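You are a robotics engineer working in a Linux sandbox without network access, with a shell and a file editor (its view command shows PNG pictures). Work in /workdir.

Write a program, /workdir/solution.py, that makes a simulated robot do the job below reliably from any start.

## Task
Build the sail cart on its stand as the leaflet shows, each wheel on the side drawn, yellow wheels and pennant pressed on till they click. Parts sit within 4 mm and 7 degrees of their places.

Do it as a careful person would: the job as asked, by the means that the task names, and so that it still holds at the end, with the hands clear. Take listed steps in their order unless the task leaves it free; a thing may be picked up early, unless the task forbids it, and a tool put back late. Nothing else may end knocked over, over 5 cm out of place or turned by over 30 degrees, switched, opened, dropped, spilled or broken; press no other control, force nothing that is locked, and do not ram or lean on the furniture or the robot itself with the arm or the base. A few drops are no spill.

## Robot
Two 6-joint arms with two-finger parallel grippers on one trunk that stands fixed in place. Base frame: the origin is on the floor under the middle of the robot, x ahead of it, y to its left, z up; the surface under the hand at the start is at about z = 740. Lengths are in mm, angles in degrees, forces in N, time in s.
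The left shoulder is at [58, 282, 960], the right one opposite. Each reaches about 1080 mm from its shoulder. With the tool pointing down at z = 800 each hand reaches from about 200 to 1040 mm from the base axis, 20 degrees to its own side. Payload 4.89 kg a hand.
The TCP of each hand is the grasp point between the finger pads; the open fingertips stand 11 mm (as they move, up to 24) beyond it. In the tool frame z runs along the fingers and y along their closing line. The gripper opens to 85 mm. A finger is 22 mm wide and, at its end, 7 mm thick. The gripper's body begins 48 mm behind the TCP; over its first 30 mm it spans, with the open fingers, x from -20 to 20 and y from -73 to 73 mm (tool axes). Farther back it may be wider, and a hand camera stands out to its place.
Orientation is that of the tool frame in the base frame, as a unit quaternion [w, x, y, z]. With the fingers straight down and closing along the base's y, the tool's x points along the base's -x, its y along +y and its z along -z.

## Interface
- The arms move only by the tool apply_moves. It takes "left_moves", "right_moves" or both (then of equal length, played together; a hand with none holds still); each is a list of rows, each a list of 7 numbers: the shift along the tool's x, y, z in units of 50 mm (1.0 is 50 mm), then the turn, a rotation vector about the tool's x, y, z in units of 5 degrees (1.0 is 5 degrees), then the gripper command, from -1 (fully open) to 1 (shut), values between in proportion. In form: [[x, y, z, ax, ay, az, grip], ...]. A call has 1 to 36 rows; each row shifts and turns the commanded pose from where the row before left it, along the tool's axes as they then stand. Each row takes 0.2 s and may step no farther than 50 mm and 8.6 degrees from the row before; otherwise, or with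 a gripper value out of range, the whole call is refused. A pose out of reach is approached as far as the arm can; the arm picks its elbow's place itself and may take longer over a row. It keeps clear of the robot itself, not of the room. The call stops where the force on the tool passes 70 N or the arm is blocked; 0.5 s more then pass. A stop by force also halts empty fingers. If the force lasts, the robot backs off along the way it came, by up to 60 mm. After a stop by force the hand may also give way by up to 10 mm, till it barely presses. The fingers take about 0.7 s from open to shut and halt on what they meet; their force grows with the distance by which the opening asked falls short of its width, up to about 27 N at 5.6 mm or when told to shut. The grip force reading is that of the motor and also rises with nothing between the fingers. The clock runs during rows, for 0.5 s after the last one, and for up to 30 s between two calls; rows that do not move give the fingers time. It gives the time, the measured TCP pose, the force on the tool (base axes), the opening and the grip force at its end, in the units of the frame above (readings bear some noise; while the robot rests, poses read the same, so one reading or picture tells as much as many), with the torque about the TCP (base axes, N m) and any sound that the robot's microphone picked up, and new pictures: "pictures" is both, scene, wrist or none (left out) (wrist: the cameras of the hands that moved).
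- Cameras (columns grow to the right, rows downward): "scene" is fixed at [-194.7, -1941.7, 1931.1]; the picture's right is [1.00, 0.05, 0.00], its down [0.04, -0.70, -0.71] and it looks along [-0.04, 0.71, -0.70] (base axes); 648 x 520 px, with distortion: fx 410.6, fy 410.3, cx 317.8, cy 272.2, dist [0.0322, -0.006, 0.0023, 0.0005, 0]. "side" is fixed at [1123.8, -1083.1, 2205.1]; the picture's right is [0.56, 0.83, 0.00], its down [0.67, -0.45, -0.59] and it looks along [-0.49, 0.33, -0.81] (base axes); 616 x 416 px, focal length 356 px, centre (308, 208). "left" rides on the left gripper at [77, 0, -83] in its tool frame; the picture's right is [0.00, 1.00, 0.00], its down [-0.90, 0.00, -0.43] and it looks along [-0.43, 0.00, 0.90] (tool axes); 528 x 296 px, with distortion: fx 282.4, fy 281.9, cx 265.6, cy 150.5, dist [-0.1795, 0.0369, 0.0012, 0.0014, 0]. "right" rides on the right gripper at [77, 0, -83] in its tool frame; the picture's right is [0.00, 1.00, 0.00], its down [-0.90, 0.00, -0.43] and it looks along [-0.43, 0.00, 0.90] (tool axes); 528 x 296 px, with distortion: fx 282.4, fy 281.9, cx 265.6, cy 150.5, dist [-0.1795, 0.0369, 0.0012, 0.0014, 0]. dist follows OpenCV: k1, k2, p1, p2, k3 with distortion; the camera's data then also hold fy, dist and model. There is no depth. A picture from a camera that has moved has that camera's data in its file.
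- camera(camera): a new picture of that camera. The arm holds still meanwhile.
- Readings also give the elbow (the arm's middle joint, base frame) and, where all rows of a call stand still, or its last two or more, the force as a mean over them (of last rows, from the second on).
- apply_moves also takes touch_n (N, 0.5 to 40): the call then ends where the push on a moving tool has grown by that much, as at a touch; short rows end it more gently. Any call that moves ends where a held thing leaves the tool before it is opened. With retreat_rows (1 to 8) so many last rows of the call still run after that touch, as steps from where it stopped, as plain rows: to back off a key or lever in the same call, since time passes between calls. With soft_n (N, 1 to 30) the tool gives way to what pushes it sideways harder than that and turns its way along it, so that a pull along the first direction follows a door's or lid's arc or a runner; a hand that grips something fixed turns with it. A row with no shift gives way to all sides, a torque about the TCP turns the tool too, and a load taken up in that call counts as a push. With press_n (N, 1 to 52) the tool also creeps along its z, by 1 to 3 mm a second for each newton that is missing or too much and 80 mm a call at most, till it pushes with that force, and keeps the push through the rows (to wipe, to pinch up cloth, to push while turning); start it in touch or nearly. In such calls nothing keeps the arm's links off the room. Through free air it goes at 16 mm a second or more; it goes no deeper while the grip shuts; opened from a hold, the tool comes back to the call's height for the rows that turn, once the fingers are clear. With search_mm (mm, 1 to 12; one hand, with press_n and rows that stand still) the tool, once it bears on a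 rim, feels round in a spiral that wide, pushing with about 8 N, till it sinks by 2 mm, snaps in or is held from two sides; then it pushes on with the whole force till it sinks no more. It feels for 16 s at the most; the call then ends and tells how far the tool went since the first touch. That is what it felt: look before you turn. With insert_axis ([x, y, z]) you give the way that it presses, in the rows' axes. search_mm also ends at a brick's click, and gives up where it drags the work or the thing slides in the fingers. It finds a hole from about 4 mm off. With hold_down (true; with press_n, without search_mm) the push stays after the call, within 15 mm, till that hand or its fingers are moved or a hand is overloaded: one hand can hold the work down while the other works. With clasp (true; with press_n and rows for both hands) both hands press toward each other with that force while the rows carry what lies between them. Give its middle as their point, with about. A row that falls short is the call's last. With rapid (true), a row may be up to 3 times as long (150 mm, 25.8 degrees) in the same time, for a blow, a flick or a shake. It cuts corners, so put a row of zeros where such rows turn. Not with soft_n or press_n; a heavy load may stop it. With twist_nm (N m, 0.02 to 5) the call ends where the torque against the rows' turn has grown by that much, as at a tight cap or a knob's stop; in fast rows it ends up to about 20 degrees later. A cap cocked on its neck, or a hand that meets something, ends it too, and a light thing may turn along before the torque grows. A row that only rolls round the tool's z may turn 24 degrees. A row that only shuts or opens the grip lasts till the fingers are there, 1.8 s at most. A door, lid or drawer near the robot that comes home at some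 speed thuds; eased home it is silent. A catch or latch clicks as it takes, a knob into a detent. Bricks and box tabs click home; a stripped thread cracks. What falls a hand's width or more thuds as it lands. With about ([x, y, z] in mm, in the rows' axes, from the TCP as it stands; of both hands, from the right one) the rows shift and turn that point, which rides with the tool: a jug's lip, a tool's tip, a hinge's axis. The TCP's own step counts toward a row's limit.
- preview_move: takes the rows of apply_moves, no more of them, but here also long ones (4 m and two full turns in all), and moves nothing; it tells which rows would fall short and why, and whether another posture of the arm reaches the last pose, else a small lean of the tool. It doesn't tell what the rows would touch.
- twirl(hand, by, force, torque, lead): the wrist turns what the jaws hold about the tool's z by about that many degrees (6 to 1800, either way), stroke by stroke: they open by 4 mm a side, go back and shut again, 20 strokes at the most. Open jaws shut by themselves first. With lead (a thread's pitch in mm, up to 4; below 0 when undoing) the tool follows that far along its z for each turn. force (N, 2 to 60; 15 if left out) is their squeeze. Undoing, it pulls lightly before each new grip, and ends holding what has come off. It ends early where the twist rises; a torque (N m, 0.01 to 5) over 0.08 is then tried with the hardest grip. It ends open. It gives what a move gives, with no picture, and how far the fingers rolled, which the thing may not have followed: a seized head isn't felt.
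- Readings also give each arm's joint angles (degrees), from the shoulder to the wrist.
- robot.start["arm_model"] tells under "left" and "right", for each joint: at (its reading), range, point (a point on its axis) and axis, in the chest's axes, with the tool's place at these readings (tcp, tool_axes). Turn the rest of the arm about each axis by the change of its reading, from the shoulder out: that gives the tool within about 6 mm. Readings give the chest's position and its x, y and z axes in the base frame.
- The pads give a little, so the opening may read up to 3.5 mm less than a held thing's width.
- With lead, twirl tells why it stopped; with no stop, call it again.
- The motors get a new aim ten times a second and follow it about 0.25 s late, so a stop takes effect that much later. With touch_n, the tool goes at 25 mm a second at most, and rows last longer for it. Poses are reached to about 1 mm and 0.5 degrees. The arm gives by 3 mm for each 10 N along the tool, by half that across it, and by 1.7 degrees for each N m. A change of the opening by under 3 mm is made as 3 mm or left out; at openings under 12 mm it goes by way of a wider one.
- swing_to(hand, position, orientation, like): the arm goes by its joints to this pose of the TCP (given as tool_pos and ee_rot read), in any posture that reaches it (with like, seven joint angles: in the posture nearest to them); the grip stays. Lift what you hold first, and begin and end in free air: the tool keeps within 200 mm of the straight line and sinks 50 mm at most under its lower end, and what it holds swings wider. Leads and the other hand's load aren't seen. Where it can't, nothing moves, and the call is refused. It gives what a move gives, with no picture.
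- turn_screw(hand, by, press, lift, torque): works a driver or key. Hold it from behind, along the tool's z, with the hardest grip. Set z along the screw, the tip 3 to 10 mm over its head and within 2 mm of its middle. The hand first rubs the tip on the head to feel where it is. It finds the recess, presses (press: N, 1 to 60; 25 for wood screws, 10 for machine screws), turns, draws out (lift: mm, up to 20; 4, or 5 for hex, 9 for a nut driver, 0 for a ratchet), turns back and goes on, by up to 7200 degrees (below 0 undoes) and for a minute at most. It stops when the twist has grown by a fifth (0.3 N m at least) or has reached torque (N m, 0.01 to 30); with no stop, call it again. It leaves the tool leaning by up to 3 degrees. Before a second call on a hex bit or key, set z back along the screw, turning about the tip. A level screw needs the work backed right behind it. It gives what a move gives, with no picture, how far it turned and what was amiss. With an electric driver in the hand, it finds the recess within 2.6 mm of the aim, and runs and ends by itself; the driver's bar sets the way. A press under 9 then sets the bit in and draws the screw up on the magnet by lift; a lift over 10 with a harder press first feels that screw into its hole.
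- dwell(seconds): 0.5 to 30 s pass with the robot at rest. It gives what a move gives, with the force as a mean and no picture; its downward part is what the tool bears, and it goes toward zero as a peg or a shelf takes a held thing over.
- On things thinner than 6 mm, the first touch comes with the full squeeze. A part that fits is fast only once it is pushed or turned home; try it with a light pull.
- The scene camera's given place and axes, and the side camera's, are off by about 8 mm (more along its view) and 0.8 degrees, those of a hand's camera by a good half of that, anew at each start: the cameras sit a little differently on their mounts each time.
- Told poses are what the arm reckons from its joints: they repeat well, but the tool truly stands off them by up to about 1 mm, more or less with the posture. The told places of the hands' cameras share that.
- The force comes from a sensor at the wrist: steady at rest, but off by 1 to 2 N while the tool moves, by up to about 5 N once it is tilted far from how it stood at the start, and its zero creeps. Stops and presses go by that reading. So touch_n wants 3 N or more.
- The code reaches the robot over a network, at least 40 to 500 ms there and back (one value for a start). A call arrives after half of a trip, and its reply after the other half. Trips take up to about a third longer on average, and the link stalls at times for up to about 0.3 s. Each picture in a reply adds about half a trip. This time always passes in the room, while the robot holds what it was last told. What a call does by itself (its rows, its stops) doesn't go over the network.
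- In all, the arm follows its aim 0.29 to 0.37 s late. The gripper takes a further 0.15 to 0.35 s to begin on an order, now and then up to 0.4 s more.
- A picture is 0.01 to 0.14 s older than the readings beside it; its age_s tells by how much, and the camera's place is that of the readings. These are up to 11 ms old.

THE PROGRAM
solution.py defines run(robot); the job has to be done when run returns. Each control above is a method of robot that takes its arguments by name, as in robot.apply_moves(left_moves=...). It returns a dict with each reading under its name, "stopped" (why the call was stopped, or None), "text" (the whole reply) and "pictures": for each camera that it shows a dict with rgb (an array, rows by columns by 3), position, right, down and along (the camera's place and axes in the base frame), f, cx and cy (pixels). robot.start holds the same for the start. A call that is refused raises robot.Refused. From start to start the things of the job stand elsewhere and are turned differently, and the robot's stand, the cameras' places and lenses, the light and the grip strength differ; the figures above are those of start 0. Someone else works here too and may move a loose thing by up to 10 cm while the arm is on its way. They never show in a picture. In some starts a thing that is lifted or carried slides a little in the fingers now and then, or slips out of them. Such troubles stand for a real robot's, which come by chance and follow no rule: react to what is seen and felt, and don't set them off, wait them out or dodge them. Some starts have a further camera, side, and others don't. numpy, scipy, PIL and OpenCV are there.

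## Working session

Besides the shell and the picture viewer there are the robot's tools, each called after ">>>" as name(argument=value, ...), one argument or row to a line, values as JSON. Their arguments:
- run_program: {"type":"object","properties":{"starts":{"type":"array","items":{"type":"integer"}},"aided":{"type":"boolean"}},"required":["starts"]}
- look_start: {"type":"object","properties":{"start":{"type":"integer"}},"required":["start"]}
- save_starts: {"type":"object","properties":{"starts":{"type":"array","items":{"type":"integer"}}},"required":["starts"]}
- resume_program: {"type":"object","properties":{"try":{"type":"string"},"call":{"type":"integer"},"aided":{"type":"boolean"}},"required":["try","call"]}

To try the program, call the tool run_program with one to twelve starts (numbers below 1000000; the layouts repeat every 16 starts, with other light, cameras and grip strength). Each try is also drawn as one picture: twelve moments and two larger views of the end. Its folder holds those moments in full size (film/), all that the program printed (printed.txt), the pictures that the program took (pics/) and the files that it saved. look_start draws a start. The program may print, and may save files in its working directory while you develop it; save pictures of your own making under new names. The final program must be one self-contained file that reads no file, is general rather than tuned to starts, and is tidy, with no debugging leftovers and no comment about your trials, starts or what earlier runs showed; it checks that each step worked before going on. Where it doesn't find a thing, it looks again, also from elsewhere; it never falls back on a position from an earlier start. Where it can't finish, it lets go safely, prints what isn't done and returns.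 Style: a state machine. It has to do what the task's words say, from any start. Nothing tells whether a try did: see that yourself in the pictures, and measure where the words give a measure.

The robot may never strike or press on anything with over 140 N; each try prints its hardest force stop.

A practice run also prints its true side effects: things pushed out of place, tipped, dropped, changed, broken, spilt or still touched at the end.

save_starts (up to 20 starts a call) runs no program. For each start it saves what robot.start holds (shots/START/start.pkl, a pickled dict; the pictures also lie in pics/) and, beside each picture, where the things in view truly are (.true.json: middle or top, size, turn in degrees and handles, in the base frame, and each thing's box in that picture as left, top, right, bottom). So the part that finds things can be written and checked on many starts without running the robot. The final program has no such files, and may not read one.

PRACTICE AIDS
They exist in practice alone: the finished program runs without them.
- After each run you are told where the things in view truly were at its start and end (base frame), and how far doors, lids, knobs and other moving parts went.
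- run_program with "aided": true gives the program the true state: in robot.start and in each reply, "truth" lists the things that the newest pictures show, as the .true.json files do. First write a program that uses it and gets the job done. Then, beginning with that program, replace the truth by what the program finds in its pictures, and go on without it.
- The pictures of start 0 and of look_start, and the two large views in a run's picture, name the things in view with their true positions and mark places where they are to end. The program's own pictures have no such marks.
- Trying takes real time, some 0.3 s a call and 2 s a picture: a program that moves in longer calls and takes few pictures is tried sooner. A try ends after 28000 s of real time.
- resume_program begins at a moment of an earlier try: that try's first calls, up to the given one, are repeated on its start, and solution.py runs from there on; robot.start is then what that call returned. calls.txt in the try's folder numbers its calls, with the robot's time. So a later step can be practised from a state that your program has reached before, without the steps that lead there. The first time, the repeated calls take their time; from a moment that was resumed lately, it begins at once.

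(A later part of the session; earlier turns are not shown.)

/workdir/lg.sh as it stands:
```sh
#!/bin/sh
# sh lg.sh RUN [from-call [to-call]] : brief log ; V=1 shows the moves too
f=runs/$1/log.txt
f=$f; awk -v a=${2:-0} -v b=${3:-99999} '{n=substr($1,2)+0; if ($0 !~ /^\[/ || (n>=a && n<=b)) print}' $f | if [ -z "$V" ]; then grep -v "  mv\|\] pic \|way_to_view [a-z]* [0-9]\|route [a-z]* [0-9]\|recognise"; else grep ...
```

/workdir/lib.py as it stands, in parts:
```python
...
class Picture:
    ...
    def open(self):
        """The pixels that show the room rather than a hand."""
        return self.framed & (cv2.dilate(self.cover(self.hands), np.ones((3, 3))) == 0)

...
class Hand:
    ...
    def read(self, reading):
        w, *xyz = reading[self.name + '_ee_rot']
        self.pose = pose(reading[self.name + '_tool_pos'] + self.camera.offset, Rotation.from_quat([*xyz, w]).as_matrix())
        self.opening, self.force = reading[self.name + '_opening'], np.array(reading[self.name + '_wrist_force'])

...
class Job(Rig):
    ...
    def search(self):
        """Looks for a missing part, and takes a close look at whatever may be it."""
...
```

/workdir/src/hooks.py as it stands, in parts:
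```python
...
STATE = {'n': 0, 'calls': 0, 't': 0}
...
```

```bash
cd /workdir; python3 t26.py runs/018_start* >/dev/null; python3 - <<'E'
import pickle,numpy as np
rows=[r for r in pickle.load(open('/workdir/v/faces.pkl','rb')) if r[1]>0.4]
bad=[r for r in rows if (r[2]<0.75)!=(r[0]<0)]
import collections
print(len(rows),len(bad))
d=collections.OrderedDict()
for r in bad: d.setdefault((r[4],r[6]),[]).append(f'{r[5]}:{r[0]}:{r[2]:.2f}')
for k,v in d.items(): print(k,' '.join(v[:8]))
print([ (round(r[2],2),r[4],r[5]) for r in rows if 0.62<r[2]<0.88])
E
```

```text
408 77
('018_start100', 'search yellow wheel#4') 97:1:0.19
('018_start100', 'inspect yellow wheel#4') 100:1:0.19
('018_start100', 'pick yellow wheel#4') 101:1:0.23 100:1:0.19
('018_start100', 'hand_over yellow wheel#4') 102:1:0.23 104:-1:0.99 105:1:0.24
('018_start100', 'align yellow wheel#4') 106:-1:0.92 107:-1:0.95
('018_start100', 'search yellow wheel#5') 133:1:0.17
('018_start100', 'inspect yellow wheel#5') 136:1:0.16
('018_start100', 'pick yellow wheel#5') 137:1:0.22 136:1:0.16
('018_start100', 'hand_over yellow wheel#5') 138:1:0.16 139:-1:0.96 141:1:0.16 139:-1:0.97
('018_start100', 'align yellow wheel#5') 142:1:0.33 143:-1:0.95
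('018_start101', 'hand_over yellow wheel#4') 111:-1:0.76
('018_start101', 'search yellow wheel#4') 115:1:0.28
('018_start101', 'inspect yellow wheel#4') 118:1:0.10
('018_start101', 'pick yellow wheel#4') 119:1:0.18 118:1:0.10
('018_start101', 'align yellow wheel#4') 124:-1:0.90
('018_start103', 'search yellow wheel#5') 113:1:0.41
('018_start103', 'align yellow wheel#5') 119:-1:0.93 120:-1:0.93 127:1:0.31 129:-1:0.96
('018_start103', 'pick yellow wheel#5') 126:1:0.27
('018_start105', 'search yellow wheel#4') 101:1:0.25
('018_start105', 'inspect yellow wheel#4') 104:1:0.23
('018_start105', 'pick yellow wheel#4') 105:1:0.29 104:1:0.23
('018_start105', 'hand_over yellow wheel#4') 106:1:0.12 107:1:0.47 108:-1:0.97 109:1:0.10 107:1:0.50
('018_start105', 'align yellow wheel#4') 110:-1:0.96
('018_start106', 'search yellow wheel#5') 148:1:0.19
('018_start106', 'inspect yellow wheel#5') 151:1:0.22 233:1:0.11
('018_start106', 'pick yellow wheel#5') 152:1:0.22 151:1:0.22 233:1:0.11
('018_start106', 'hand_over yellow wheel#5') 153:1:0.15 154:-1:0.98 155:-1:0.97 156:1:0.13 154:-1:0.98 160:-1:0.96 161:-1:0.96 163:-1:0.95
('018_start106', 'align yellow wheel#5') 190:-1:0.91 199:-1:0.95 201:-1:0.95
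[(np.float32(0.76), '018_start101', 111), (np.float32(0.62), '018_start101', 110), (np.float32(0.69), '018_start101', 147)]
```

```bash
cd /workdir; for r in 017_start36 017_start41 018_start101; do n=$(grep "STATE insert yellow" runs/$r/log.txt | tail -1 | sed 's/^\[\([0-9]*\).*/\1/'); [ $r = 018_start101 ] && n=$(grep "STATE insert yellow" runs/$r/log.txt | head -1 | sed 's/^\[\([0-9]*\).*/\1/'); echo == $r $n; V=1 W=170 sh lg.sh $r $n $((n+28)) | grep -v "pic \|presses"; done
```

```text
== 017_start36 459
[459] creep 2.5
[459] relocate axle 0.75 [570.9 154.2 779.1] z[ 1. -0.02 0.03] x[-0.02 -1. 0. ] (2.6s)
[459] moved [-0.75 1.66 -0.15] [ 0.04 0.35 -1.19] [90, 91, 92]
[459] relocate yellow wheel 0.85 [684.4 153.2 783.3] z[1. 0.01 0.03] x[ 0.02 0.26 -0.97] (0.3s)
[459] moved [ 0.3 -0.13 -0.42] [-0. 0.53 -0.41] [90, 91, 92]
[459] measure True [-0.6 -0.86 18.79 0.19 -1.69 0. ] cart [ 2.46 -0.02 -0.21 -0. 0.05 -0.05] base [-1.16 1.59 -0.56 1.56 0.76 0. ]
[459] STATE insert yellow wheel#5
[459] short 18.8
[460] mv r 1 [652.45 47.97 892.84] err [ 0.37 -0.15 -0.05] 0.1 F [-0.4 0.1 -0.8] op 0.0
[462] mv r 36 [531.65 151.17 788.14] err [ 0.1 -0.42 -0.19] 0.3 F [-1.4 0. -1. ] op 0.0
[463] mv r 1 [531.75 151.17 788.24] err [ 0.2 -0.42 -0.09] 0.3 F [-1.1 0. -0.9] op 0.0
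[464] mv r 4 [543.65 151.07 788.44] err [ 0.1 -0.51 0.11] 0.5 F [-1.9 0.5 -1.5] op 0.0
[465] mv r 2 {'touch_n': 5} [545.85 151.67 788.44] err [-0.11 0.35 0.06] 0.2 F [-1.8 0.1 -0.7] op 0.0
[466] mv l 2 [691.35 153.13 793.34] err [ 0.07 0.6 -0.21] 0.2 F [ 0.2 0.4 -0.5] op 51.5
[467] mv l 2 [688.05 152.43 793.44] err [ 0.67 -0.16 -0.01] 0.2 F [ 0.9 0.1 -0.3] op 51.5
[468] mv l 2 [686.05 153.03 793.14] err [-0.13 0.42 -0.27] 0.2 F [1.2 0. 0. ] op 51.5
[469] mv l 2 [684.85 152.63 793.24] err [-0.13 0.01 -0.14] 0.4 F [ 0.6 0.4 -0.6] op 51.5
[470] mv l 2 [683.75 152.93 793.34] err [-0.03 0.29 -0.01] 0.2 F [ 0.7 0.4 -1.1] op 51.5
[471] mv l 2 [684.65 152.53 793.14] err [-0.33 -0.09 -0.24] 0.2 F [ 0.8 0.8 -1.3] op 51.5
[472] mv l 2 [684.05 152.73 793.04] err [ 0.27 0.09 -0.31] 0.4 F [ 1. 0.3 -0.2] op 51.5
[473] mv l 2 [685.15 152.43 793.14] err [ 0.17 -0.19 -0.24] 0.2 F [ 1.2 0. -0.6] op 51.5
[474] mv l 2 [684.35 152.83 794.24] err [0.57 0.19 0.89] 0.2 F [ 1. 0.7 -1.1] op 51.5
[474] short 11.6
[475] mv l 7 {'touch_n': 3.5} [676.15 152.53 793.34] err [-0.34 -0.31 -0.25] 0.0 F [ 1. 0.7 -1.4] op 51.5
[475] short 3.4
[476] mv l 4 {'touch_n': 6} [672.95 152.63 793.34] err [ 0.12 -0.26 -0.15] 0.1 F [ 1.4 1. -0.3] op 51.5
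[476] short 0.2
[477] mv l 3 [672.35 152.83 794.04] err [ 1.72 -0.09 0.61] 0.3 F [7.4 0.7 0.3] op 51.5
[477] mv r 3 [546.05 152.17 788.14] err [-2.11 0.88 -0.3 ] 0.3 F [-7.3 1.4 -1.2] op 0.0
[478] mv l 3 [672.15 153.03 794.84] err [3.72 0.08 1.47] 0.7 F [12.8 0.5 0. ] op 51.5
[478] mv r 3 [546.15 152.37 787.84] err [-4.21 1.11 -0.66] 0.5 F [-13. 0.3 -1.4] op 0.0
[479] mv l 3 [671.85 153.13 796.34] err [5.62 0.15 3.03] 1.0 F [18.7 -0.6 0.5] op 51.5
[479] mv r 3 [546.55 152.77 787.24] err [-6.01 1.54 -1.32] 0.6 F [-19.6 1.1 -0.8] op 0.0
[480] mv l 3 [671.35 153.03 796.64] err [7.32 0.02 3.39] 1.4 F [24.4 -0.3 -0.4] op 51.5
[480] mv r 3 [547.05 152.77 787.34] err [-7.71 1.57 -1.28] 0.7 F [-23. 1.3 -0.9] op 0.0
[480] TEXT heard: snap
[481] mv l 2 [671.65 153.03 796.64] err [-0.2 0.01 -0.01] 0.1 F [ 1.8 0.4 -1. ] op 51.5
[481] mv r 2 [546.75 152.77 786.84] err [ 0.2 -0.01 -0.49] 0.2 F [-2.5 0.1 -1. ] op 0.0
[481] STATE release yellow wheel#5
[481] short -0.8
[482] mv l 1 [671.55 153.03 796.64] err [-0.3 0.01 -0.01] 0.1 F [ 0.6 0.7 -0.5] op 60.8
[483] mv l 6 [668.85 152.93 834.84] err [-0.95 0.04 0.24] 0.1 F [ 1.2 0.3 -0.9] op 60.8
[484] mv r 2 [531.95 151.57 787.14] err [ 0.3 0.19 -1.14] 0.5 F [-0.5 0.4 -1. ] op 0.0
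[484] STATE check yellow wheel#5
[487] mv r 27 [ 337.55 -399.03 1199.64] err [-2.45 0.97 -0.36] 0.6 F [ 0.4 -0.4 -0.2] op 0.0
== 017_start41 562
[562] creep 1.1
[562] relocate axle 0.58 [671. 152.8 778.8] z[1. 0.01 0.03] x[ 0.01 -1. -0. ] (1.1s)
[562] moved [-0.31 -0.35 -0.76] [ 0. -0.08 -0.02] [111, 112, 113]
[562] relocate yellow wheel 0.80 [784.3 153.9 782.7] z[1. 0.01 0.02] x[ 0.02 -0.5 -0.87] (0.9s)
[562] moved [-0.43 -0.53 -0. ] [0. 0.17 0.12] [111, 112, 113]
[562] measure True [ 0.31 0.02 18.57 -0.08 -0.01 -0. ] cart [ 1.19 0.23 0.34 -0.09 -0.17 0.23] base [ 0.64 2. -0.12 1.85 -0.3 0. ]
[562] STATE insert yellow wheel#5
[562] short 18.6
[564] mv l 18 [ 339.58 398.52 1200.19] err [-0.42 -1.48 0.19] 0.1 F [-0.4 -0.4 0. ] op 85.1
[565] mv l 1 [ 339.68 398.52 1200.19] err [-0.11 -0.74 0.1 ] 0.1 F [-0.6 -0.6 -0.2] op 0.0
[567] mv l 18 [631.48 152.92 788.39] err [-0.06 0.19 -0.3 ] 0.1 F [-0.3 0.5 1.3] op 0.0
[568] mv l 5 [643.78 152.72 788.29] err [ 0.24 -0.07 -0.38] 0.1 F [-0.6 -0.4 1. ] op 0.0
[569] mv l 2 {'touch_n': 5} [645.88 153.82 788.49] err [0.3 1.06 0.01] 0.1 F [-0.9 -0.5 0.9] op 0.0
[570] mv r 2 [790.02 150.98 793.96] err [-0.24 -0.11 0.08] 0.1 F [-0.8 1.1 0.2] op 51.4
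[571] mv r 2 [786.72 151.28 793.56] err [ 0.36 0.23 -0.2 ] 0.1 F [-1. 0.6 0. ] op 51.4
[572] mv r 2 [785.12 151.18 793.66] err [-0.04 0.14 -0.06] 0.1 F [-1.2 1.2 0.2] op 51.4
[573] mv r 2 [784.02 151.28 793.66] err [ 0.06 0.25 -0.03] 0.1 F [-0.6 1.3 0.2] op 51.4
[574] mv r 2 [783.02 150.28 793.26] err [ 0.26 -0.74 -0.39] 0.1 F [-0.9 1.2 -0.4] op 51.4
[575] mv r 2 [784.12 151.28 793.46] err [ 0.16 0.25 -0.23] 0.1 F [-1. 0.8 0.2] op 51.4
[576] mv r 2 [783.22 151.48 793.46] err [ 0.46 0.46 -0.19] 0.1 F [-0.3 0.3 0.3] op 51.4
[577] mv r 2 [783.72 150.88 794.06] err [-0.24 -0.15 0.37] 0.4 F [-1.3 1.2 -0.4] op 51.4
[578] mv r 2 [782.82 150.78 794.36] err [ 0.06 -0.24 0.71] 0.1 F [-1.8 1.2 -0.6] op 51.4
[578] short 11.1
[579] mv r 7 {'touch_n': 3.5} [775.52 150.48 793.66] err [-0.21 -0.35 -0.13] 0.1 F [-0.6 1.3 -0.6] op 51.4
[579] short 3.7
[580] mv r 4 {'touch_n': 6} [771.72 150.88 793.46] err [ 0.03 0.09 -0.2 ] 0.1 F [ 0.6 1.4 -0.6] op 51.4
[580] short -0.1
[581] mv r 3 [771.42 150.68 794.06] err [ 1.93 -0.09 0.46] 0.3 F [6.2 1.8 0.1] op 51.4
[581] mv l 3 [645.88 153.32 788.09] err [-1.9 0.54 -0.46] 0.2 F [-7.2 -0.7 1.5] op 0.0
[582] mv r 3 [771.72 149.78 794.96] err [ 4.43 -0.97 1.43] 0.7 F [11.7 1.3 -0.1] op 51.4
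[582] mv l 3 [646.58 152.92 787.89] err [-3.4 0.11 -0.72] 0.5 F [-13.5 -0.9 1.3] op 0.0
[583] mv r 3 [770.82 149.48 794.96] err [ 5.73 -1.25 1.5 ] 1.0 F [17.1 1.8 0.5] op 51.4
[583] mv l 3 [646.78 152.42 787.79] err [-5.4 -0.41 -0.89] 0.7 F [-19.1 -1.3 1.4] op 0.0
[583] TEXT heard: snap
[584] mv r 2 [771.22 149.58 794.76] err [-0.1 0.1 -0.22] 0.1 F [-0.4 0.3 0.2] op 51.4
[584] mv l 2 [646.58 152.72 787.89] err [0.3 0.3 0.12] 0.1 F [-1.7 -0.7 0.8] op 0.0
[584] STATE release yellow wheel#5
[584] short -0.3
[585] mv r 1 [771.22 149.68 794.66] err [-0.1 0.2 -0.32] 0.1 F [-1. 0.4 0.3] op 60.3
[586] mv r 6 [769.62 139.28 831.66] err [-0.23 -0.26 0.04] 0.1 F [-1. 1.1 -0.9] op 60.3
[587] mv l 2 [632.18 153.12 788.89] err [0.67 0.29 0.35] 0.3 F [-0.2 -0.5 1.5] op 0.0
[587] STATE check yellow wheel#5
[590] mv l 18 [ 340.08 399.02 1200.29] err [ 0.08 -0.98 0.29] 0.3 F [ 0. -0.4 -0.3] op 0.0
== 018_start101 598
[598] creep -0.6
[598] relocate axle 0.62 [671.1 -15. 777.5] z[1. 0. 0.04] x[ 0. -1. 0.01] (1.1s)
[598] moved [-1.76 0.74 -0.49] [ 0.03 0.18 -0.68] [124, 125, 126]
[598] relocate yellow wheel 0.66 [787.7 -14.7 783.4] z[1. 0.02 0.04] x[-0.04 0.86 0.51] (1.4s)
[598] moved [-1.64 -0.74 -0.93] [ 0. 0.12 -0.48] [124, 125, 126]
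[598] measure True [ 0.32 -1.05 21.86 0.49 -0.82 -0. ] cart [-0.6 0.25 -0.48 0.2 0.07 0.39] base [ 0.09 2.03 -1.65 1.86 0.07 0. ]
[598] STATE insert yellow wheel#4
[598] short 21.9
[599] mv l 1 [749.32 91.52 915.01] err [-0.08 0.45 0.19] 0.1 F [0.9 0.1 1.5] op 0.0
[601] mv l 22 [631.42 -14.78 787.31] err [-0.18 0.25 -0.15] 0.3 F [-2.3 3. 0.9] op 0.0
[602] mv l 5 [643.52 -15.18 787.61] err [-0.08 -0.2 0.11] 0.3 F [-2.6 2.8 0.4] op 0.0
[603] mv l 3 {'touch_n': 5} [646.62 -14.78 787.41] err [-0.39 0.28 -0.16] 0.1 F [-2.4 2.8 0.4] op 0.0
[604] mv r 2 [790.58 -14.42 793.89] err [ 0.27 -0.75 0.3 ] 0.2 F [ 0.6 -0.3 0.4] op 51.5
[605] mv r 2 [786.38 -13.92 793.99] err [-0.04 -0.21 0.54] 0.2 F [ 0.6 -0.2 0.2] op 51.5
[606] mv r 2 [785.28 -13.72 792.99] err [ 0.06 -0.01 -0.42] 0.2 F [ 0.6 -0.2 0.6] op 51.5
[607] mv r 2 [784.58 -13.72 793.69] err [ 0.56 -0. 0.33] 0.3 F [0.5 0.1 0.7] op 51.5
[608] mv r 2 [782.28 -13.52 793.49] err [-0.54 0.2 0.17] 0.2 F [0.9 0.1 0.3] op 51.5
[609] mv r 2 [784.28 -13.82 793.29] err [ 0.26 -0.1 -0.07] 0.2 F [ 1.2 -0.5 0.5] op 51.5
[610] mv r 2 [783.28 -13.72 793.39] err [0.46 0. 0.07] 0.2 F [ 1.1 -0.4 0. ] op 51.5
[610] short 11.5
[611] mv r 7 {'touch_n': 3.5} [778.28 -13.42 792.79] err [ 2.68 0.33 -0.3 ] 0.1 F [ 2.1 -0.1 0.5] op 51.5
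[611] TEXT stopped in row 7 (right hand): the force on the tool changed by as much as was asked
[611] short 6.4
[612] mv r 6 {'touch_n': 6} [776.48 -13.32 793.69] err [4.93 0.12 1.14] 0.2 F [1.4 0. 0.1] op 51.5
[612] TEXT stopped in row 5 (right hand): the force on the tool changed by as much as was asked
[612] short 4.7
[613] mv r 3 [776.38 -13.32 793.79] err [2.1 0.01 0.18] 0.3 F [ 6.4 -0.3 0.7] op 51.5
[613] mv l 3 [643.92 -15.38 787.21] err [-5.28 -0.33 -0.44] 0.2 F [-8. 3.3 0.9] op 0.0
[614] mv r 3 [775.98 -13.42 794.49] err [ 3.9 -0.09 0.96] 0.6 F [11.5 -0.2 1.6] op 51.5
[614] mv l 3 [644.42 -15.38 786.61] err [-6.98 -0.33 -1.12] 0.3 F [-13.8 3. 1. ] op 0.0
[615] mv r 3 [775.78 -14.72 795.89] err [ 5.9 -1.38 2.44] 0.9 F [18.3 0.2 1.7] op 51.5
[615] mv l 3 [644.42 -15.78 786.21] err [-9.18 -0.74 -1.59] 0.6 F [-20.1 3.1 0.7] op 0.0
[616] mv r 3 [775.78 -14.82 797.09] err [ 8.09 -1.47 3.72] 1.2 F [23.5 0.1 2.6] op 51.5
[616] mv l 3 [644.82 -15.78 785.71] err [-10.98 -0.75 -2.17] 0.8 F [-25.7 3.1 0.7] op 0.0
[617] mv r 3 [773.98 -15.02 797.59] err [ 8.49 -1.66 4.3 ] 1.3 F [26.3 0.3 2.6] op 51.5
[617] mv l 3 [646.42 -16.48 785.51] err [-11.58 -1.46 -2.45] 0.9 F [-27.8 3.2 0.4] op 0.0
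[618] mv r 3 [769.78 -14.72 795.99] err [ 6.49 -1.36 2.78] 1.0 F [20. 0.3 1.9] op 51.2
[618] mv l 3 [650.32 -16.18 786.11] err [-9.88 -1.16 -1.93] 0.7 F [-23.4 3.1 0.3] op 0.0
[619] mv r 3 [765.68 -14.22 794.89] err [ 4.59 -0.85 1.75] 0.9 F [16.6 1.4 0.8] op 51.2
[619] mv l 3 [651.42 -16.48 785.51] err [-10.98 -1.47 -2.61] 1.0 F [-25.8 1. 0.3] op 0.0
[620] mv r 3 [765.18 -14.52 795.19] err [ 6.29 -1.14 2.13] 0.9 F [20.5 0.7 0.7] op 51.2
[620] mv l 3 [657.42 -16.38 786.91] err [-7.17 -1.38 -1.29] 0.5 F [-15.6 1.3 0.5] op 0.0
[621] mv r 3 [765.18 -14.62 795.19] err [ 8.49 -1.23 2.21] 1.0 F [27.9 2.1 0.3] op 51.2
[621] mv l 3 [657.82 -16.68 786.61] err [-8.97 -1.69 -1.67] 0.8 F [-23.3 0.6 0.6] op 0.0
[622] mv r 3 [765.18 -14.62 795.29] err [10.69 -1.23 2.39] 1.1 F [34.2 2.9 -0.8] op 51.2
[622] mv l 3 [657.92 -17.08 786.41] err [-11.07 -2.09 -1.95] 1.0 F [-28.9 1.5 0.6] op 0.0
[623] mv r 3 [765.08 -14.62 795.69] err [12.78 -1.22 2.87] 1.4 F [40.7 3.6 -2.1] op 51.2
[623] mv l 3 [658.22 -17.58 785.01] err [-12.97 -2.6 -3.43] 1.4 F [-33.9 0.2 0.7] op 0.0
[624] mv r 2 [765.28 -14.62 795.39] err [-0.3 -0. -0.32] 0.0 F [ 1.3 -0.1 0.2] op 51.2
[624] mv l 2 [656.12 -17.28 784.11] err [-1.6 0.3 -0.88] 0.1 F [-1.9 3.3 0.5] op 0.0
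[624] STATE release yellow wheel#4
[624] short -6.2
[625] mv r 1 [765.28 -14.62 795.39] err [-0.3 -0. -0.32] 0.0 F [0.8 0.1 0.3] op 60.2
[626] mv r 6 [763.98 -14.72 833.59] err [ 0.22 0.03 -0.07] 0.1 F [ 0.6 -0.3 0.6] op 60.2
```

```bash
cd /workdir; cat > t27.py <<'E'
import re,sys,numpy as np
for run in sys.argv[1:]:
    log=open(run+'/log.txt').read().split('\n'); out=[]
    st=None
    for l in log:
        if 'STATE' in l:
            if st and st['rows']:
                tr={h:round(float(np.abs(np.array(v)[:,st['ax']]-st['p0'][h][st['ax']]).max()),1) for h,v in st['rows'].items()}
                out.append(f"{st['n']}{st['name']} s{st['short']} {tr[st['h']]}/{[v for h,v in tr.items() if h!=st['h']]} F{st['F']:.0f}{'' if st['snap'] else ' NOSNAP'}")
            st=None
            m=re.search(r'\[(\d+).*STATE (insert|push) (yellow|pennant)',l)
            if m: st=dict(n=m[1],name=m[2][0]+m[3][0],ax=0 if m[3]=='yellow' else 2,rows={},p0={},short=None,snap=False,F=0,h=None)
        elif st:
            m=re.search(r' mv (\w) (\d+) +(\{.*\})? *\[(.*?)\] err.*F \[(.*?)\]',l)
            if m:
                p=np.array(m[4].split(),float)
                if m[2]=='3' and not m[3] and st.get('felt'):
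                    st['rows'].setdefault(m[1],[]).append(p); st['h']=st['h'] or m[1]; st['F']=max(st['F'],abs(float(m[5].split()[st['ax']])))
                elif not st['rows']:
                    st['p0'][m[1]]=p; st['felt']=bool(m[3])
            m=re.search(r' short (\S+)',l)
            if m and not st['rows']: st['short']=m[1]
            if 'snap' in l: st['snap']=True
    print(run[5:],' | '.join(out))
E
python3 t27.py runs/01[678]_start*
```

```text
016_start23 400iy s-0.4 0.8/[1.9] F24 | 472iy s0.1 0.9/[1.0] F25 | 836ip s1.4 2.0/[] F18
016_start24 383iy s-0.1 1.8/[1.0] F23 | 462iy s0.0 0.9/[0.4] F20 | 762ip s1.6 1.9/[] F14
016_start25 392iy s0.0 1.3/[1.8] F24 | 469iy s-0.3 0.9/[1.2] F19 | 741ip s1.5 1.7/[] F16
016_start26 391iy s0.0 1.3/[2.4] F24 | 467iy s-0.1 1.3/[1.5] F22 | 729ip s1.3 1.6/[] F16
016_start27 391iy s-0.1 1.0/[0.9] F18 | 464iy s0.0 2.2/[1.7] F21
016_start30 
016_start31 467iy s0.0 0.8/[1.7] F24 | 541iy s0.1 0.4/[1.7] F23 | 832ip s0.9 1.9/[] F16
016_start32 581iy s-0.5 1.0/[0.9] F19 | 654iy s0.5 1.8/[1.6] F23 | 1032ip s1.4 1.7/[] F14
016_start33 344iy s-0.4 1.2/[1.1] F22 | 415iy s-0.2 0.9/[1.7] F23 | 674ip s1.6 1.6/[] F14
016_start34 
016_start35 468iy s0.6 1.7/[1.6] F23 | 542iy s0.0 0.7/[0.9] F20 | 835ip s1.2 1.9/[] F17
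016_start42 396iy s-0.5 1.3/[0.8] F23 | 490iy s-0.2 1.1/[2.0] F22 | 756ip s1.3 1.6/[] F15
017_start27 414iy s0.1 1.2/[0.7] F20 | 487iy s-0.7 0.6/[1.5] F22 | 744ip s1.2 1.9/[] F14
017_start30 696iy s0.5 2.0/[2.5] F26 | 768iy s-0.1 0.7/[1.9] F24 | 1047ip s1.7 2.1/[] F18
017_start32 398iy s0.1 0.9/[0.7] F21 | 477iy s-0.2 0.7/[1.7] F24 | 794ip s1.3 1.4/[] F13
017_start34 386iy s-0.4 1.0/[1.6] F24 | 462iy s-0.1 1.2/[1.6] F24 | 726ip s1.7 1.8/[] F17
017_start36 382iy s-0.2 2.2/[1.7] F21 | 459iy s0.2 1.6/[1.2] F24 | 769ip s1.2 1.5/[] F15
017_start37 417iy s0.7 1.5/[0.5] F22 | 492iy s0.0 1.0/[0.5] F20 | 854ip s1.5 2.1/[] F15
017_start38 401iy s-0.5 1.3/[1.4] F22 | 479iy s-0.0 1.6/[1.8] F23 | 731ip s1.3 1.9/[] F16
017_start39 446iy s-0.5 0.6/[1.1] F20 | 519iy s-0.3 1.1/[0.9] F20 | 771ip s0.9 1.7/[] F16
017_start40 390iy s0.0 0.8/[0.5] F19 | 465iy s0.3 1.7/[2.1] F23 | 781ip s1.4 1.6/[] F18
017_start41 465iy s0.1 1.6/[1.1] F22 | 562iy s-0.1 0.9/[0.9] F19 | 864ip s1.4 1.6/[] F18
017_start43 401iy s-0.3 1.8/[2.7] F23 | 475iy s-0.3 0.7/[1.2] F19 | 727ip s1.2 1.9/[] F16
017_start44 365iy s-0.2 1.5/[1.3] F25 | 439iy s0.2 1.4/[2.1] F21 | 683ip s1.6 1.8/[] F19
018_start100 524iy s3.9 11.1/[11.3] F41 NOSNAP | 617iy s0.5 1.7/[1.2] F22 | 747iy s4.6 12.0/[9.6] F40 NOSNAP | 850iy s0.0 1.0/[1.4] F23 | 1153ip s1.3 1.6/[] F16
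018_start101 598iy s4.7 11.4/[11.6] F41 NOSNAP | 688iy s-0.5 1.3/[1.9] F24 | 766iy s-0.1 2.0/[1.6] F24 | 1251ip s1.0 1.9/[] F11
018_start102 462iy s-0.3 0.9/[1.6] F19 | 536iy s0.3 2.0/[2.1] F23 | 946ip s1.2 1.7/[] F14
018_start103 492iy s0.3 0.8/[0.8] F22 | 600iy s5.4 8.7/[3.9] F49 NOSNAP | 670iy s4.7 10.5/[6.5] F43 NOSNAP | 770iy s-0.2 1.3/[1.4] F26 | 1317ip s1.3 1.4/[] F12
018_start104 599iy s-0.1 0.9/[0.9] F20 | 706iy s-0.9 0.7/[1.4] F24 | 1126ip s1.9 1.7/[] F14
018_start105 546iy s3.0 9.1/[5.3] F37 NOSNAP | 631iy s0.3 1.1/[0.9] F18 | 736iy s0.1 1.0/[1.0] F19 | 1235ip s1.1 1.6/[] F18Traceback (most recent call last):
  File "/workdir/t27.py", line 8, in <module>
    tr={h:round(float(np.abs(np.array(v)[:,st['ax']]-st['p0'][h][st['ax']]).max()),1) for h,v in st['rows'].items()}
                                                     ~~~~~~~~^^^
KeyError: 'r'
```

```bash
cd /workdir; grep -h "TROUBLE.*left the fingers" runs/01[0-7]_start*/log.txt | sed 's/.*TROUBLE //' | sort | uniq -c; grep "TROUBLE.*\(mast\|sail\) left the fingers" runs/0*_start*/log.txt; grep -n "def turn_onto" -A12 src/1_geo.py; grep "INJECT \(mast\|sail\)" runs/018*/log.txt | cut -c1-200
```

```text
      2 the axle left the fingers
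      4 the bead left the fingers
      1 the mast left the fingers
      4 the nose left the fingers
      4 the pennant left the fingers
      2 the sail left the fingers
      2 the seat left the fingers
      5 the yellow wheel left the fingers
runs/014_start5/log.txt:[797 t1372 w1828] TROUBLE the sail left the fingers
runs/015_start21/log.txt:[842 t1538 w2005] TROUBLE the sail left the fingers
runs/017_start32/log.txt:[635 t1215 w1680] TROUBLE the mast left the fingers
runs/018_start101/log.txt:[1141 t2114 w2207] TROUBLE the sail left the fingers
runs/018_start102/log.txt:[796 t1504 w1610] TROUBLE the sail left the fingers
runs/018_start103/log.txt:[1042 t2323 w2276] TROUBLE the mast left the fingers
runs/018_start103/log.txt:[1141 t2570 w2483] TROUBLE the sail left the fingers
runs/018_start104/log.txt:[884 t1978 w1920] TROUBLE the mast left the fingers
runs/018_start104/log.txt:[980 t2231 w2156] TROUBLE the sail left the fingers
runs/018_start105/log.txt:[934 t1930 w2008] TROUBLE the mast left the fingers
runs/018_start108/log.txt:[615 t1260 w1391] TROUBLE the mast left the fingers
runs/018_start108/log.txt:[692 t1441 w1554] TROUBLE the sail left the fingers
runs/018_start110/log.txt:[830 t1556 w1714] TROUBLE the mast left the fingers
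runs/018_start110/log.txt:[910 t1738 w1895] TROUBLE the sail left the fingers
37:def turn_onto(a, b):
38-    """The least turn that takes the direction a to b."""
39-    axis = np.cross(a, b)
40-    return turn(unit(axis if norm(axis) > 1e-6 else np.cross(a, (0.6, 0.8, 0.1))), angle(a, b))
41-
42-
43-def rotvec(R):
44-    return Rotation.from_matrix(R).as_rotvec(degrees=True)
45-
46-
47-def pose(position=(0, 0, 0), rotation=np.eye(3)):
48-    """One pose, or a stack of them, as 4 x 4 matrices."""
49-    T = np.zeros(np.broadcast_shapes(np.shape(position)[:-1], np.shape(rotation)[:-2]) + (4, 4))
runs/018_start101/log.txt:[1139 t2112 w2206] INJECT sail [ 749.5 -121.6  912.6] z[-0.07  0.01  1.  ] x[-0.69 -0.72 -0.04] stand [166.15  20.02 170.5 ]
runs/018_start102/log.txt:[794 t1500 w1608] INJECT sail [ 775.9 -150.5  878.5] z[0.03 0.02 1.  ] x[-0.94 -0.35  0.04] stand [244.37  52.36 136.53]
runs/018_start103/log.txt:[1040 t2320 w2273] INJECT mast [698.8 -65.2 848.6] z[-0.09 -0.    1.  ] x[-0. -1. -0.] stand [ 60.96  14.75 147.3 ]
runs/018_start103/log.txt:[1139 t2566 w2480] INJECT sail [ 739.  -293.   858.7] z[-0.01  0.01  1.  ] x[-0.99 -0.12 -0.01] stand [288.35  62.08 116.77]
runs/018_start104/log.txt:[882 t1975 w1918] INJECT mast [675.3 -24.5 848.4] z[0.01 0.   1.  ] x[-0.01 -1.    0.  ] stand [ 19.06   1.12 147.47]
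runs/018_start104/log.txt:[978 t2228 w2153] INJECT sail [ 706.9 -157.9  917.5] z[0. 0. 1.] x[-0.67 -0.74  0.  ] stand [152.91  31.54 175.58]
runs/018_start105/log.txt:[932 t1927 w2005] INJECT mast [825.3 -95.7 848.5] z[ 0. -0.  1.] x[ 0.03 -1.   -0.  ] stand [190.13 100.27 147.57]
runs/018_start108/log.txt:[613 t1257 w1389] INJECT mast [732.4 -71.6 849.1] z[ 0. -0.  1.] x[ 0. -1. -0.] stand [116.69  57.79 148.17]
runs/018_start108/log.txt:[690 t1437 w1552] INJECT sail [ 734.9 -220.   868.8] z[ 0. -0.  1.] x[-0.97 -0.23  0.  ] stand [265.14  60.06 126.81]
runs/018_start110/log.txt:[828 t1553 w1713] INJECT mast [825.2 -95.3 828.7] z[0. 0. 1.] x[ 0. -1.  0.] stand [190.21 100.33 127.77]
```

```bash
cd /workdir; V=1 W=170 sh lg.sh 018_start105 925 1010 | grep -v "pic "
```

```text
[925] mv r 12 [824.62 -96.14 951.01] err [-0.77 -0.01 -0.2 ] 0.1 F [ 0.7 -0.5 -0.7] op 22.3
[926] still_there mast True (0.0s)
[926] relocate mast 0.58 [825.2 -95.5 750.5] z[ 0. -0. 1.] x[ 0.03 -1. -0. ] (0.8s)
[926] recognise mast 0.63 [825.2 -95.6 750.1] z[ 0. -0. 1.] x[-0.03 1. 0. ] (4.4s)
[926] moved [ 0.02 -0.11 -0.01] [-0.17 0.01 -0.69] [178, 176, 177]
[927] mv r 6 {'touch_n': 10} [825.12 -95.94 924.71] err [-0.27 -0.05 -0.49] 0.2 F [ 0.1 -0.1 -0.5] op 22.3
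[928] mv r 4 {'touch_n': 8} [825.12 -96.14 913.31] err [-0.26 -0.28 0.11] 0.2 F [ 0.8 0.3 -0.6] op 22.3
[929] mv r 1 [825.12 -96.14 913.41] err [-0.26 -0.28 0.21] 0.2 F [ 0.7 0.3 -0.3] op 7.9
[930] mv r 6 [825.52 -96.14 951.31] err [ 0.14 -0.28 0.11] 0.2 F [-0.2 0. -0.8] op 7.9
[930] STATE carry mast#8
[930] plan_carry mast ('r (3, 12, 0) w8 z[ 0. -0. -1.] c0.2 lean0', None) (0.0s)
[932] mv r 5 [ 825.22 -96.34 1011.21] err [-0.23 -0.34 -0.05] 0.1 F [ 0.2 -0.5 -0.7] op 7.9
[932] INJECT mast [825.3 -95.7 848.5] z[ 0. -0. 1.] x[ 0.03 -1. -0. ] stand [190.13 100.27 147.57]
[933] mv r 1 [ 825.32 -96.34 1011.21] err [-0.01 -0.17 -0.02] 0.1 F [-0.1 -0.1 -0.8] op 15.5
[934] mv r 2 [ 825.32 -96.34 1011.21] err [-0.01 -0.17 -0.02] 0.1 F [ 0.2 -0.2 -0.9] op 15.5
[934] TROUBLE the mast left the fingers
[934] STATE recover mast#8
[934] STATE choose mast#8
[934] STATE search mast#8
[935] mv r 1 [ 825.32 -96.34 1011.21] err [-0.01 -0.17 -0.02] 0.1 F [ 0.2 -0.3 -1.1] op 85.3
[937] mv r 13 [ 809.32 -108.34 929.91] err [ 0.78 0.14 -0.26] 0.2 F [ 0.9 0.4 -0.9] op 85.3
[940] mv r 28 [840.62 -92.54 930.81] err [0.06 0.08 0.64] 0.3 F [ 0.2 -0.1 -0.8] op 85.3
[941] recognise mast 0.15 [781.5 219.4 806.6] z[-0.18 -0.98 0.02] x[0.01 0.01 1. ] (1.6s)
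[941] recognise mast 0.42 [752.6 11. 928.8] z[-0.08 -0.01 -1. ] x[-0.93 0.35 0.07] (3.0s)
[941] recognise mast 0.19 [ 879.7 -187.2 751. ] z[-0.03 0. 1. ] x[0.37 0.93 0.01] (1.3s)
[941] recognise mast 0.24 [783.1 -98.8 769.3] z[ 1. -0. -0.07] x[-0.07 0.01 -1. ] (2.5s)
[941] recognise mast 0.23 [869.4 -95.9 765.6] z[-1. -0.04 -0.03] x[ 0.04 -1. 0. ] (0.9s)
[941] recognise mast 0.22 [953.4 60.3 740.1] z[-0.06 0.01 1. ] x[-0.17 -0.99 0. ] (0.8s)
[941] recognise mast 0.15 [776.7 220.3 806.8] z[-0.15 -0.99 0.01] x[-0.99 0.15 0. ] (1.6s)
[941] recognise mast 0.64 [755.4 -50.7 990.6] z[-0.01 0.52 -0.85] x[-1. 0.01 0.01] (3.5s)
[943] mv r 27 [ 340.22 -399.34 1200.41] err [0.22 0.66 0.41] 0.3 F [ 0.5 -0.2 -1. ] op 85.3
[945] mv l 14 [ 686.48 19.44 1049.47] err [ 0.64 1.74 -0.66] 0.3 F [0.8 1.3 2.1] op 85.3
[948] mv l 16 [ 775.98 114.94 1007.07] err [0.56 0.99 0.29] 0.4 F [-0.7 -0.3 0.7] op 85.3
[949] relocate mast 0.15 [722.9 -69.9 978.5] z[ 0.07 0.75 -0.66] x[-1. 0.03 -0.07] (1.2s)
[949] recognise mast 0.18 [753.6 -34.3 758.4] z[-0.01 0.02 1. ] x[ 0.65 0.76 -0.01] (1.9s)
[949] moved [0. 0. 0.] [0. 0. 0.] [181, 182]
[949] recognise mast 0.19 [ 875.5 -182.4 751. ] z[-0. -0. 1.] x[-0.46 -0.89 -0. ] (0.6s)
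[949] recognise mast 0.23 [777.8 -99.3 763.9] z[ 1. 0.03 -0.02] x[-0.02 0.01 -1. ] (2.2s)
[949] recognise mast 0.23 [869.9 -95.9 765.7] z[-1. -0.04 -0.04] x[-0.04 -0. 1. ] (0.8s)
[949] recognise mast 0.22 [952.2 57.9 739.8] z[-0.01 0. 1. ] x[0.65 0.76 0. ] (0.8s)
[951] mv l 22 [ 341.18 401.74 1200.87] err [1.18 1.74 0.87] 0.3 F [ 0.1 -0.2 1.1] op 85.3
[953] mv r 17 [813.42 -5.64 934.81] err [ 0.51 -1.02 -0.48] 0.2 F [-0.1 0.2 -0.9] op 85.3
[956] mv r 6 [ 811.92 -180.74 937.71] err [-0.71 3.88 2.42] 0.8 F [ 0.9 13.5 3.8] op 85.7
[957] recognise mast 0.35 [751.4 134.8 803.5] z[ 0. -1. -0.01] x[-1. -0. -0.08] (3.6s)
[957] recognise mast 0.23 [735.3 4.9 809.4] z[ 0.2 0.98 -0.04] x[ 0.98 -0.2 -0. ] (1.2s)
[957] recognise mast 0.30 [ 794.4 -221.2 747.8] z[0. 0.01 1. ] x[-1. -0.08 0. ] (0.7s)
[957] recognise mast 0.22 [ 926.7 -186.3 749.7] z[-0.8 0.6 -0.03] x[-0.61 -0.8 -0. ] (1.4s)
[957] recognise mast 0.22 [821.8 -95.9 749.3] z[ 0.76 -0.65 0.01] x[-0.01 0. 1. ] (1.4s)
[957] recognise mast 0.36 [751.3 135.9 803.3] z[ 0. -1. -0.01] x[-1. -0. -0.08] (3.2s)
[959] mv r 15 [ 340.82 -399.84 1200.21] err [0.82 0.16 0.21] 0.7 F [ 1. 0.3 -0.5] op 85.3
[961] mv l 16 [757.48 49.84 956.07] err [-0.27 0.78 -0.69] 0.3 F [ 0.3 -1. 1.5] op 85.3
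[964] mv l 18 [796.38 180.34 874.67] err [ 0.16 0.48 -0.23] 0.3 F [-1.6 -2. 0.8] op 85.3
[965] relocate mast 0.32 [751.3 135.6 811.1] z[ 0.03 -0.99 -0.13] x[-0.98 -0.01 -0.18] (0.6s)
[965] recognise mast 0.36 [742.3 151.8 771.2] z[ 0.2 -0.98 -0.08] x[-0.01 0.08 -1. ] (3.4s)
[965] moved [0. 0. 0.] [0. 0. 0.] [185, 186]
[965] recognise mast 0.22 [735.3 4.8 810. ] z[ 0.2 0.98 -0.05] x[-0.98 0.2 0. ] (1.4s)
[965] recognise mast 0.31 [ 794.6 -220.7 747.9] z[0. 0. 1.] x[ 1. 0.09 -0. ] (3.4s)
[967] mv l 22 [ 340.08 399.64 1199.07] err [ 0.08 -0.36 -0.93] 0.2 F [ 0.3 -0.1 1.6] op 85.3
[969] mv r 14 [ 813.82 -263.04 1012.01] err [ 1.51 -1.61 0.61] 0.5 F [ 0.5 0. -0.4] op 85.3
[972] mv r 18 [ 825.12 -339.84 913.51] err [ 0.35 -1.57 0.47] 0.4 F [-0.5 0.4 -0.5] op 85.3
[973] relocate mast 0.42 [ 790.1 -233.3 738.3] z[ 0.01 -0.01 1. ] x[ 0.95 -0.3 -0.01] (0.5s)
[973] recognise mast 0.46 [ 793.5 -240.3 749.8] z[0.01 0.02 1. ] x[-0.16 -0.99 0.02] (5.6s)
[973] moved [0. 0. 0.] [0. 0. 0.] [187, 188]
[973] recognise mast 0.22 [ 926. -185.5 749.9] z[-0.8 0.6 -0.03] x[-0.03 0.02 1. ] (3.9s)
[973] recognise mast 0.23 [ 812. -101. 762.4] z[ 0.8 -0.6 -0.02] x[0.6 0.8 0.01] (1.7s)
[975] mv r 27 [680.22 -10.04 930.91] err [ 0.42 -0.53 0.74] 0.3 F [ 0.6 -0.8 -0.9] op 85.3
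[978] mv r 27 [770.22 -12.94 930.71] err [-0.19 -0.56 0.54] 0.1 F [ 0. -0.4 -0.2] op 85.3
[981] mv r 7 [ 740.62 -190.24 910.91] err [ 0.4 -0.49 0.5 ] 0.4 F [ 0.5 -0.2 -0.4] op 85.3
[984] mv r 25 [ 679.82 -239.94 930.21] err [ 0.37 -0.44 0.04] 0.2 F [ 0.5 -0.1 -1.1] op 85.3
[987] mv r 13 [ 340.62 -399.94 1200.81] err [0.62 0.06 0.81] 0.2 F [ 0.7 0. -0.7] op 85.3
[989] mv l 13 [686.88 251.64 935.27] err [-0.34 0.68 -0.73] 0.2 F [-1.2 -1.4 1.3] op 85.3
[992] mv l 23 [769.98 269.44 935.87] err [-0.14 0.14 -0.13] 0.1 F [ 1.1 -0.1 1.1] op 85.3
[995] mv l 7 [763.88 488.64 936.67] err [-0.35 0.02 0.67] 0.1 F [0.4 0.5 1.7] op 85.3
[998] mv l 6 [583.98 488.34 936.17] err [-0.25 -0.55 0.17] 0.3 F [1.9 0.8 2.4] op 85.3
[999] recognise mast 0.26 [691.5 46.1 950.7] z[ 0.02 0.03 -1. ] x[ 0.22 -0.97 -0.03] (1.7s)
[999] recognise mast 0.34 [759.1 124.2 769.9] z[-0.16 -0.99 -0.04] x[ 0.99 -0.16 0.01] (3.5s)
[999] recognise mast 0.35 [746.8 32.7 761.8] z[-0.06 1. -0.03] x[1. 0.06 0.01] (3.1s)
[999] recognise mast 0.00 None (0.9s)
[999] recognise mast 0.00 None (1.0s)
[999] recognise mast 0.00 None (0.7s)
[999] recognise mast 0.12 [ 592.5 -544.4 748.2] z[ 0.98 -0.18 -0.05] x[-0.18 -0.98 -0. ] (0.5s)
[999] recognise mast 0.26 [814.9 -84.9 762.4] z[ 0.1 -0.99 -0.05] x[-0. 0.05 -1. ] (0.6s)
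[999] recognise mast 0.27 [691.2 47.3 950.8] z[ 0.02 0.01 -1. ] x[ 0.16 -0.99 -0.01] (1.6s)
[999] recognise mast 0.30 [760.3 135.1 758.3] z[-0.18 -0.98 -0.02] x[-0. -0.02 1. ] (1.8s)
[999] recognise mast 0.36 [746.7 32.5 761.7] z[-0.06 1. -0.03] x[1. 0.06 0.01] (3.1s)
[1001] mv l 29 [686.88 229.44 850.07] err [ 0.65 -0.01 0.13] 0.1 F [0. 0.7 2. ] op 85.3
[1004] mv l 28 [786.08 183.54 890.47] err [-0.53 -0.14 -0.51] 0.2 F [-0.5 -0.9 -1.2] op 85.3
[1005] relocate mast 0.36 [743. 12.5 779.4] z[-0.02 1. -0.02] x[1. 0.02 0.01] (0.5s)
[1005] recognise mast 0.39 [745.3 4.3 773.8] z[-0.03 1. 0.01] x[ 0.82 0.03 -0.58] (3.4s)
[1005] moved [0. 0. 0.] [0. 0. 0.] [197, 198]
[1005] recognise mast 0.17 [ 835.1 -170.2 758.6] z[-0.11 -0.99 -0.04] x[-0.01 -0.04 1. ] (0.7s)
[1005] recognise mast 0.00 None (0.8s)
[1005] recognise mast 0.00 None (0.9s)
[1005] recognise mast 0.11 [ 589.1 -544.5 746.4] z[ 0.97 -0.22 -0.03] x[0.22 0.97 0. ] (0.9s)
[1005] recognise mast 0.26 [814.9 -84.9 762.3] z[ 0.1 -0.99 -0.05] x[ 0. -0.05 1. ] (1.3s)
[1007] mv l 20 [617.08 101.04 935.87] err [ 0.09 -0.03 -0.13] 0.2 F [-0.2 0.1 0. ] op 85.3
[1010] mv l 13 [ 339.58 398.84 1200.27] err [-0.42 -1.16 0.27] 0.2 F [0.1 0. 1. ] op 85.3
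```

```bash
cd /workdir; grep "measure True\|measure False\|STATE review\|STATE centre\|presses chassis\|INJECT\|\] *creep" runs/018_start105/log.txt | sed 's/ t[0-9]* w[0-9]*\]/]/' | tr -s ' ' | cut -c1-170 | awk '{n=substr($1,2)+0; if (n>540) print}' | grep -v "\] creep" ; V=1 W=170 sh lg.sh 018_start105 1010 1075 | grep  " mv \|STATE" | awk '{ if ($0 ~ /STATE/) print; else { s=$0; sub(/.*F \[/,"",s); sub(/\].*/,"",s); split(s,a," "); if (a[1]^2+a[2]^2+a[3]^2>16) print } }'
```

```text
[546] measure True [-1.47 0.28 19.56 0.38 -0.67 0. ] cart [ 0.85 -0.02 0.36 0.06 -0.2 -0.79] base [ 0.63 2.93 0.4 2.57 -0.16 0. ]
[580] measure False [-0. 0. 0. 0. -0. 0.] cart [ 2.2 0.17 0.12 -0.1 0.02 0.14] base [ 0.63 2.93 0.4 2.57 -0.16 0. ]
[584] measure True [ 4.82 33.31 41.13 87.56 1.39 0. ] cart [ 2.29 -0.02 0.04 -0.17 0.04 0.15] base [ 0.63 2.93 0.4 2.57 -0.16 -0. ]
[631] measure True [-0.18 0.04 21.25 0.98 -2.07 0. ] cart [ 1.85 -0.22 0.01 0.68 -0.02 -0.32] base [-0.15 0.44 -1.71 0.86 0.31 0. ]
[658] measure True [-0.45 1.14 0.23 0.01 0.18 -0. ] cart [ 2.37 0.35 -0.22 -0.44 0.02 0.23] base [-0.15 0.44 -0. 0.86 0.31 -0. ]
[677] INJECT yellow wheel [730.3 321.8 783.1] z[0.25 0.6 0.76] x[ 0.07 0.77 -0.63] stand [-231.37 6.14 -10.97]
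[736] measure True [-1.79 -0.34 20.97 -0.28 -0.42 -0. ] cart [ 2.1 -0.39 -0.07 0.66 0.17 -0.21] base [-0.01 0.2 -1. 0.52 0.17 -0. ]
[763] measure True [-0.18 0.88 0.21 -0.26 -0.54 0. ] cart [ 3.32 0.08 -0.09 -0.13 0.05 -0.53] base [-0.01 0.2 0. 0.52 0.17 -0. ]
[763] STATE review yellow wheel#5
[766] STATE centre yellow wheel#5
[768] presses chassis ['l -90 w0 z[-1. 0. 0.] c0.5 lean1', 'l 90 w0 z[1. 0. 0.] c0.5 lean1'] (0.1s)
[773] STATE review yellow wheel#5
[793] INJECT seat [803.5 216.5 840. ] z[0. 0. 1.] x[ 0.97 0.23 -0. ] stand [-121.23 73.26 51.25]
[852] measure True [-1.44 -0.35 17.26 -0.15 -0. 0.15] cart [ 0.18 -0.07 0.12 0.06 -0.16 -0.31]
[872] measure True [-0.28 0.02 -0.34 -0.81 0.58 0.64] cart [-0.13 0.48 0.02 0.47 -0.05 -0.45]
[896] measure True [ 0.85 0.25 18.66 -0.27 -0.5 -0.03] cart [-0.5 -0.18 0.76 0.34 0.26 -0.58]
[915] measure True [-0.21 -0.43 0.31 0.36 -0.4 -0.05] cart [-0.43 -0.06 -0.32 -0.35 0.19 -0.05]
[932] INJECT mast [825.3 -95.7 848.5] z[ 0. -0. 1.] x[ 0.03 -1. -0. ] stand [190.13 100.27 147.57]
[1067] measure True [-21.24 -3.3 31.59 -0.83 0.04 0.85] cart [18.74 3.32 0.56 0.49 0.21 -1.76]
[1078] measure True [-0.37 -1.03 31.42 -0.48 0.33 1.47] cart [18.5 3.52 0.48 0.71 0.32 -1.71]
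[1097] measure True [ 0.73 -0. -0.44 -0.26 -0.71 -1.93] cart [19.61 4.17 0.26 0.31 0.5 -1.4 ]
[1097] STATE review mast#8
[1100] STATE centre mast#8
[1102] presses chassis [] (0.3s)
[1102] presses chassis [] (0.4s)
[1126] measure True [ -1.11 0.17 141.46 0.61 -0.38 -0.79] cart [19.79 4.15 -0.22 0.51 0.06 -1.43] base [ 0.16 0.54 0.01 -0.3 0.03 -1.39]
[1145] measure True [-0.92 -0.07 -0.61 -0.04 -0.55 0.38] cart [19.79 4.15 -0.22 0.51 0.06 -1.43] base [ 0.16 0.54 0.01 -0.3 0.03 -1.39]
[1145] STATE review sail#9
[1148] STATE centre sail#9
[1150] presses chassis [] (0.3s)
[1150] presses chassis [] (0.4s)
[1167] INJECT pennant [ 819.3 -224.9 804.5] z[0.61 0.77 0.19] x[-0.79 0.61 0.05] stand [308.62 100.29 7.9 ]
[1224] measure True [ 5.49 -1.96 18.46 0.57 0.8 0.22] cart [19.27 3.72 -0. 0.88 0.85 -1.23] base [ 0.13 0.84 -0.07 -0.82 -1.21 -1.23]
[1235] measure True [-0.76 0.24 17.59 0.73 0.21 0.24] cart [19.27 3.72 -0. 0.88 0.85 -1.23] base [ 0.26 0.75 -0.64 -0.78 -1.07 -1.49]
[1259] measure True [ 0.72 -0.57 0.49 -0.69 0.38 -0.91] cart [19.27 3.72 -0. 0.88 0.85 -1.23] base [ 0.27 0.59 0.37 -0.89 -1.15 -1.14]
[1259] STATE review pennant#10
[1262] STATE centre pennant#10
[1264] presses chassis [] (0.4s)
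[1264] presses chassis [] (0.4s)
[1044] STATE choose mast#8
[1044] STATE inspect mast#8
[1050] STATE plan mast#8
[1050] STATE pick mast#8
[1058] STATE carry mast#8
[1060] STATE align mast#8
[1067] STATE carry mast#8
[1071] STATE align mast#8
```

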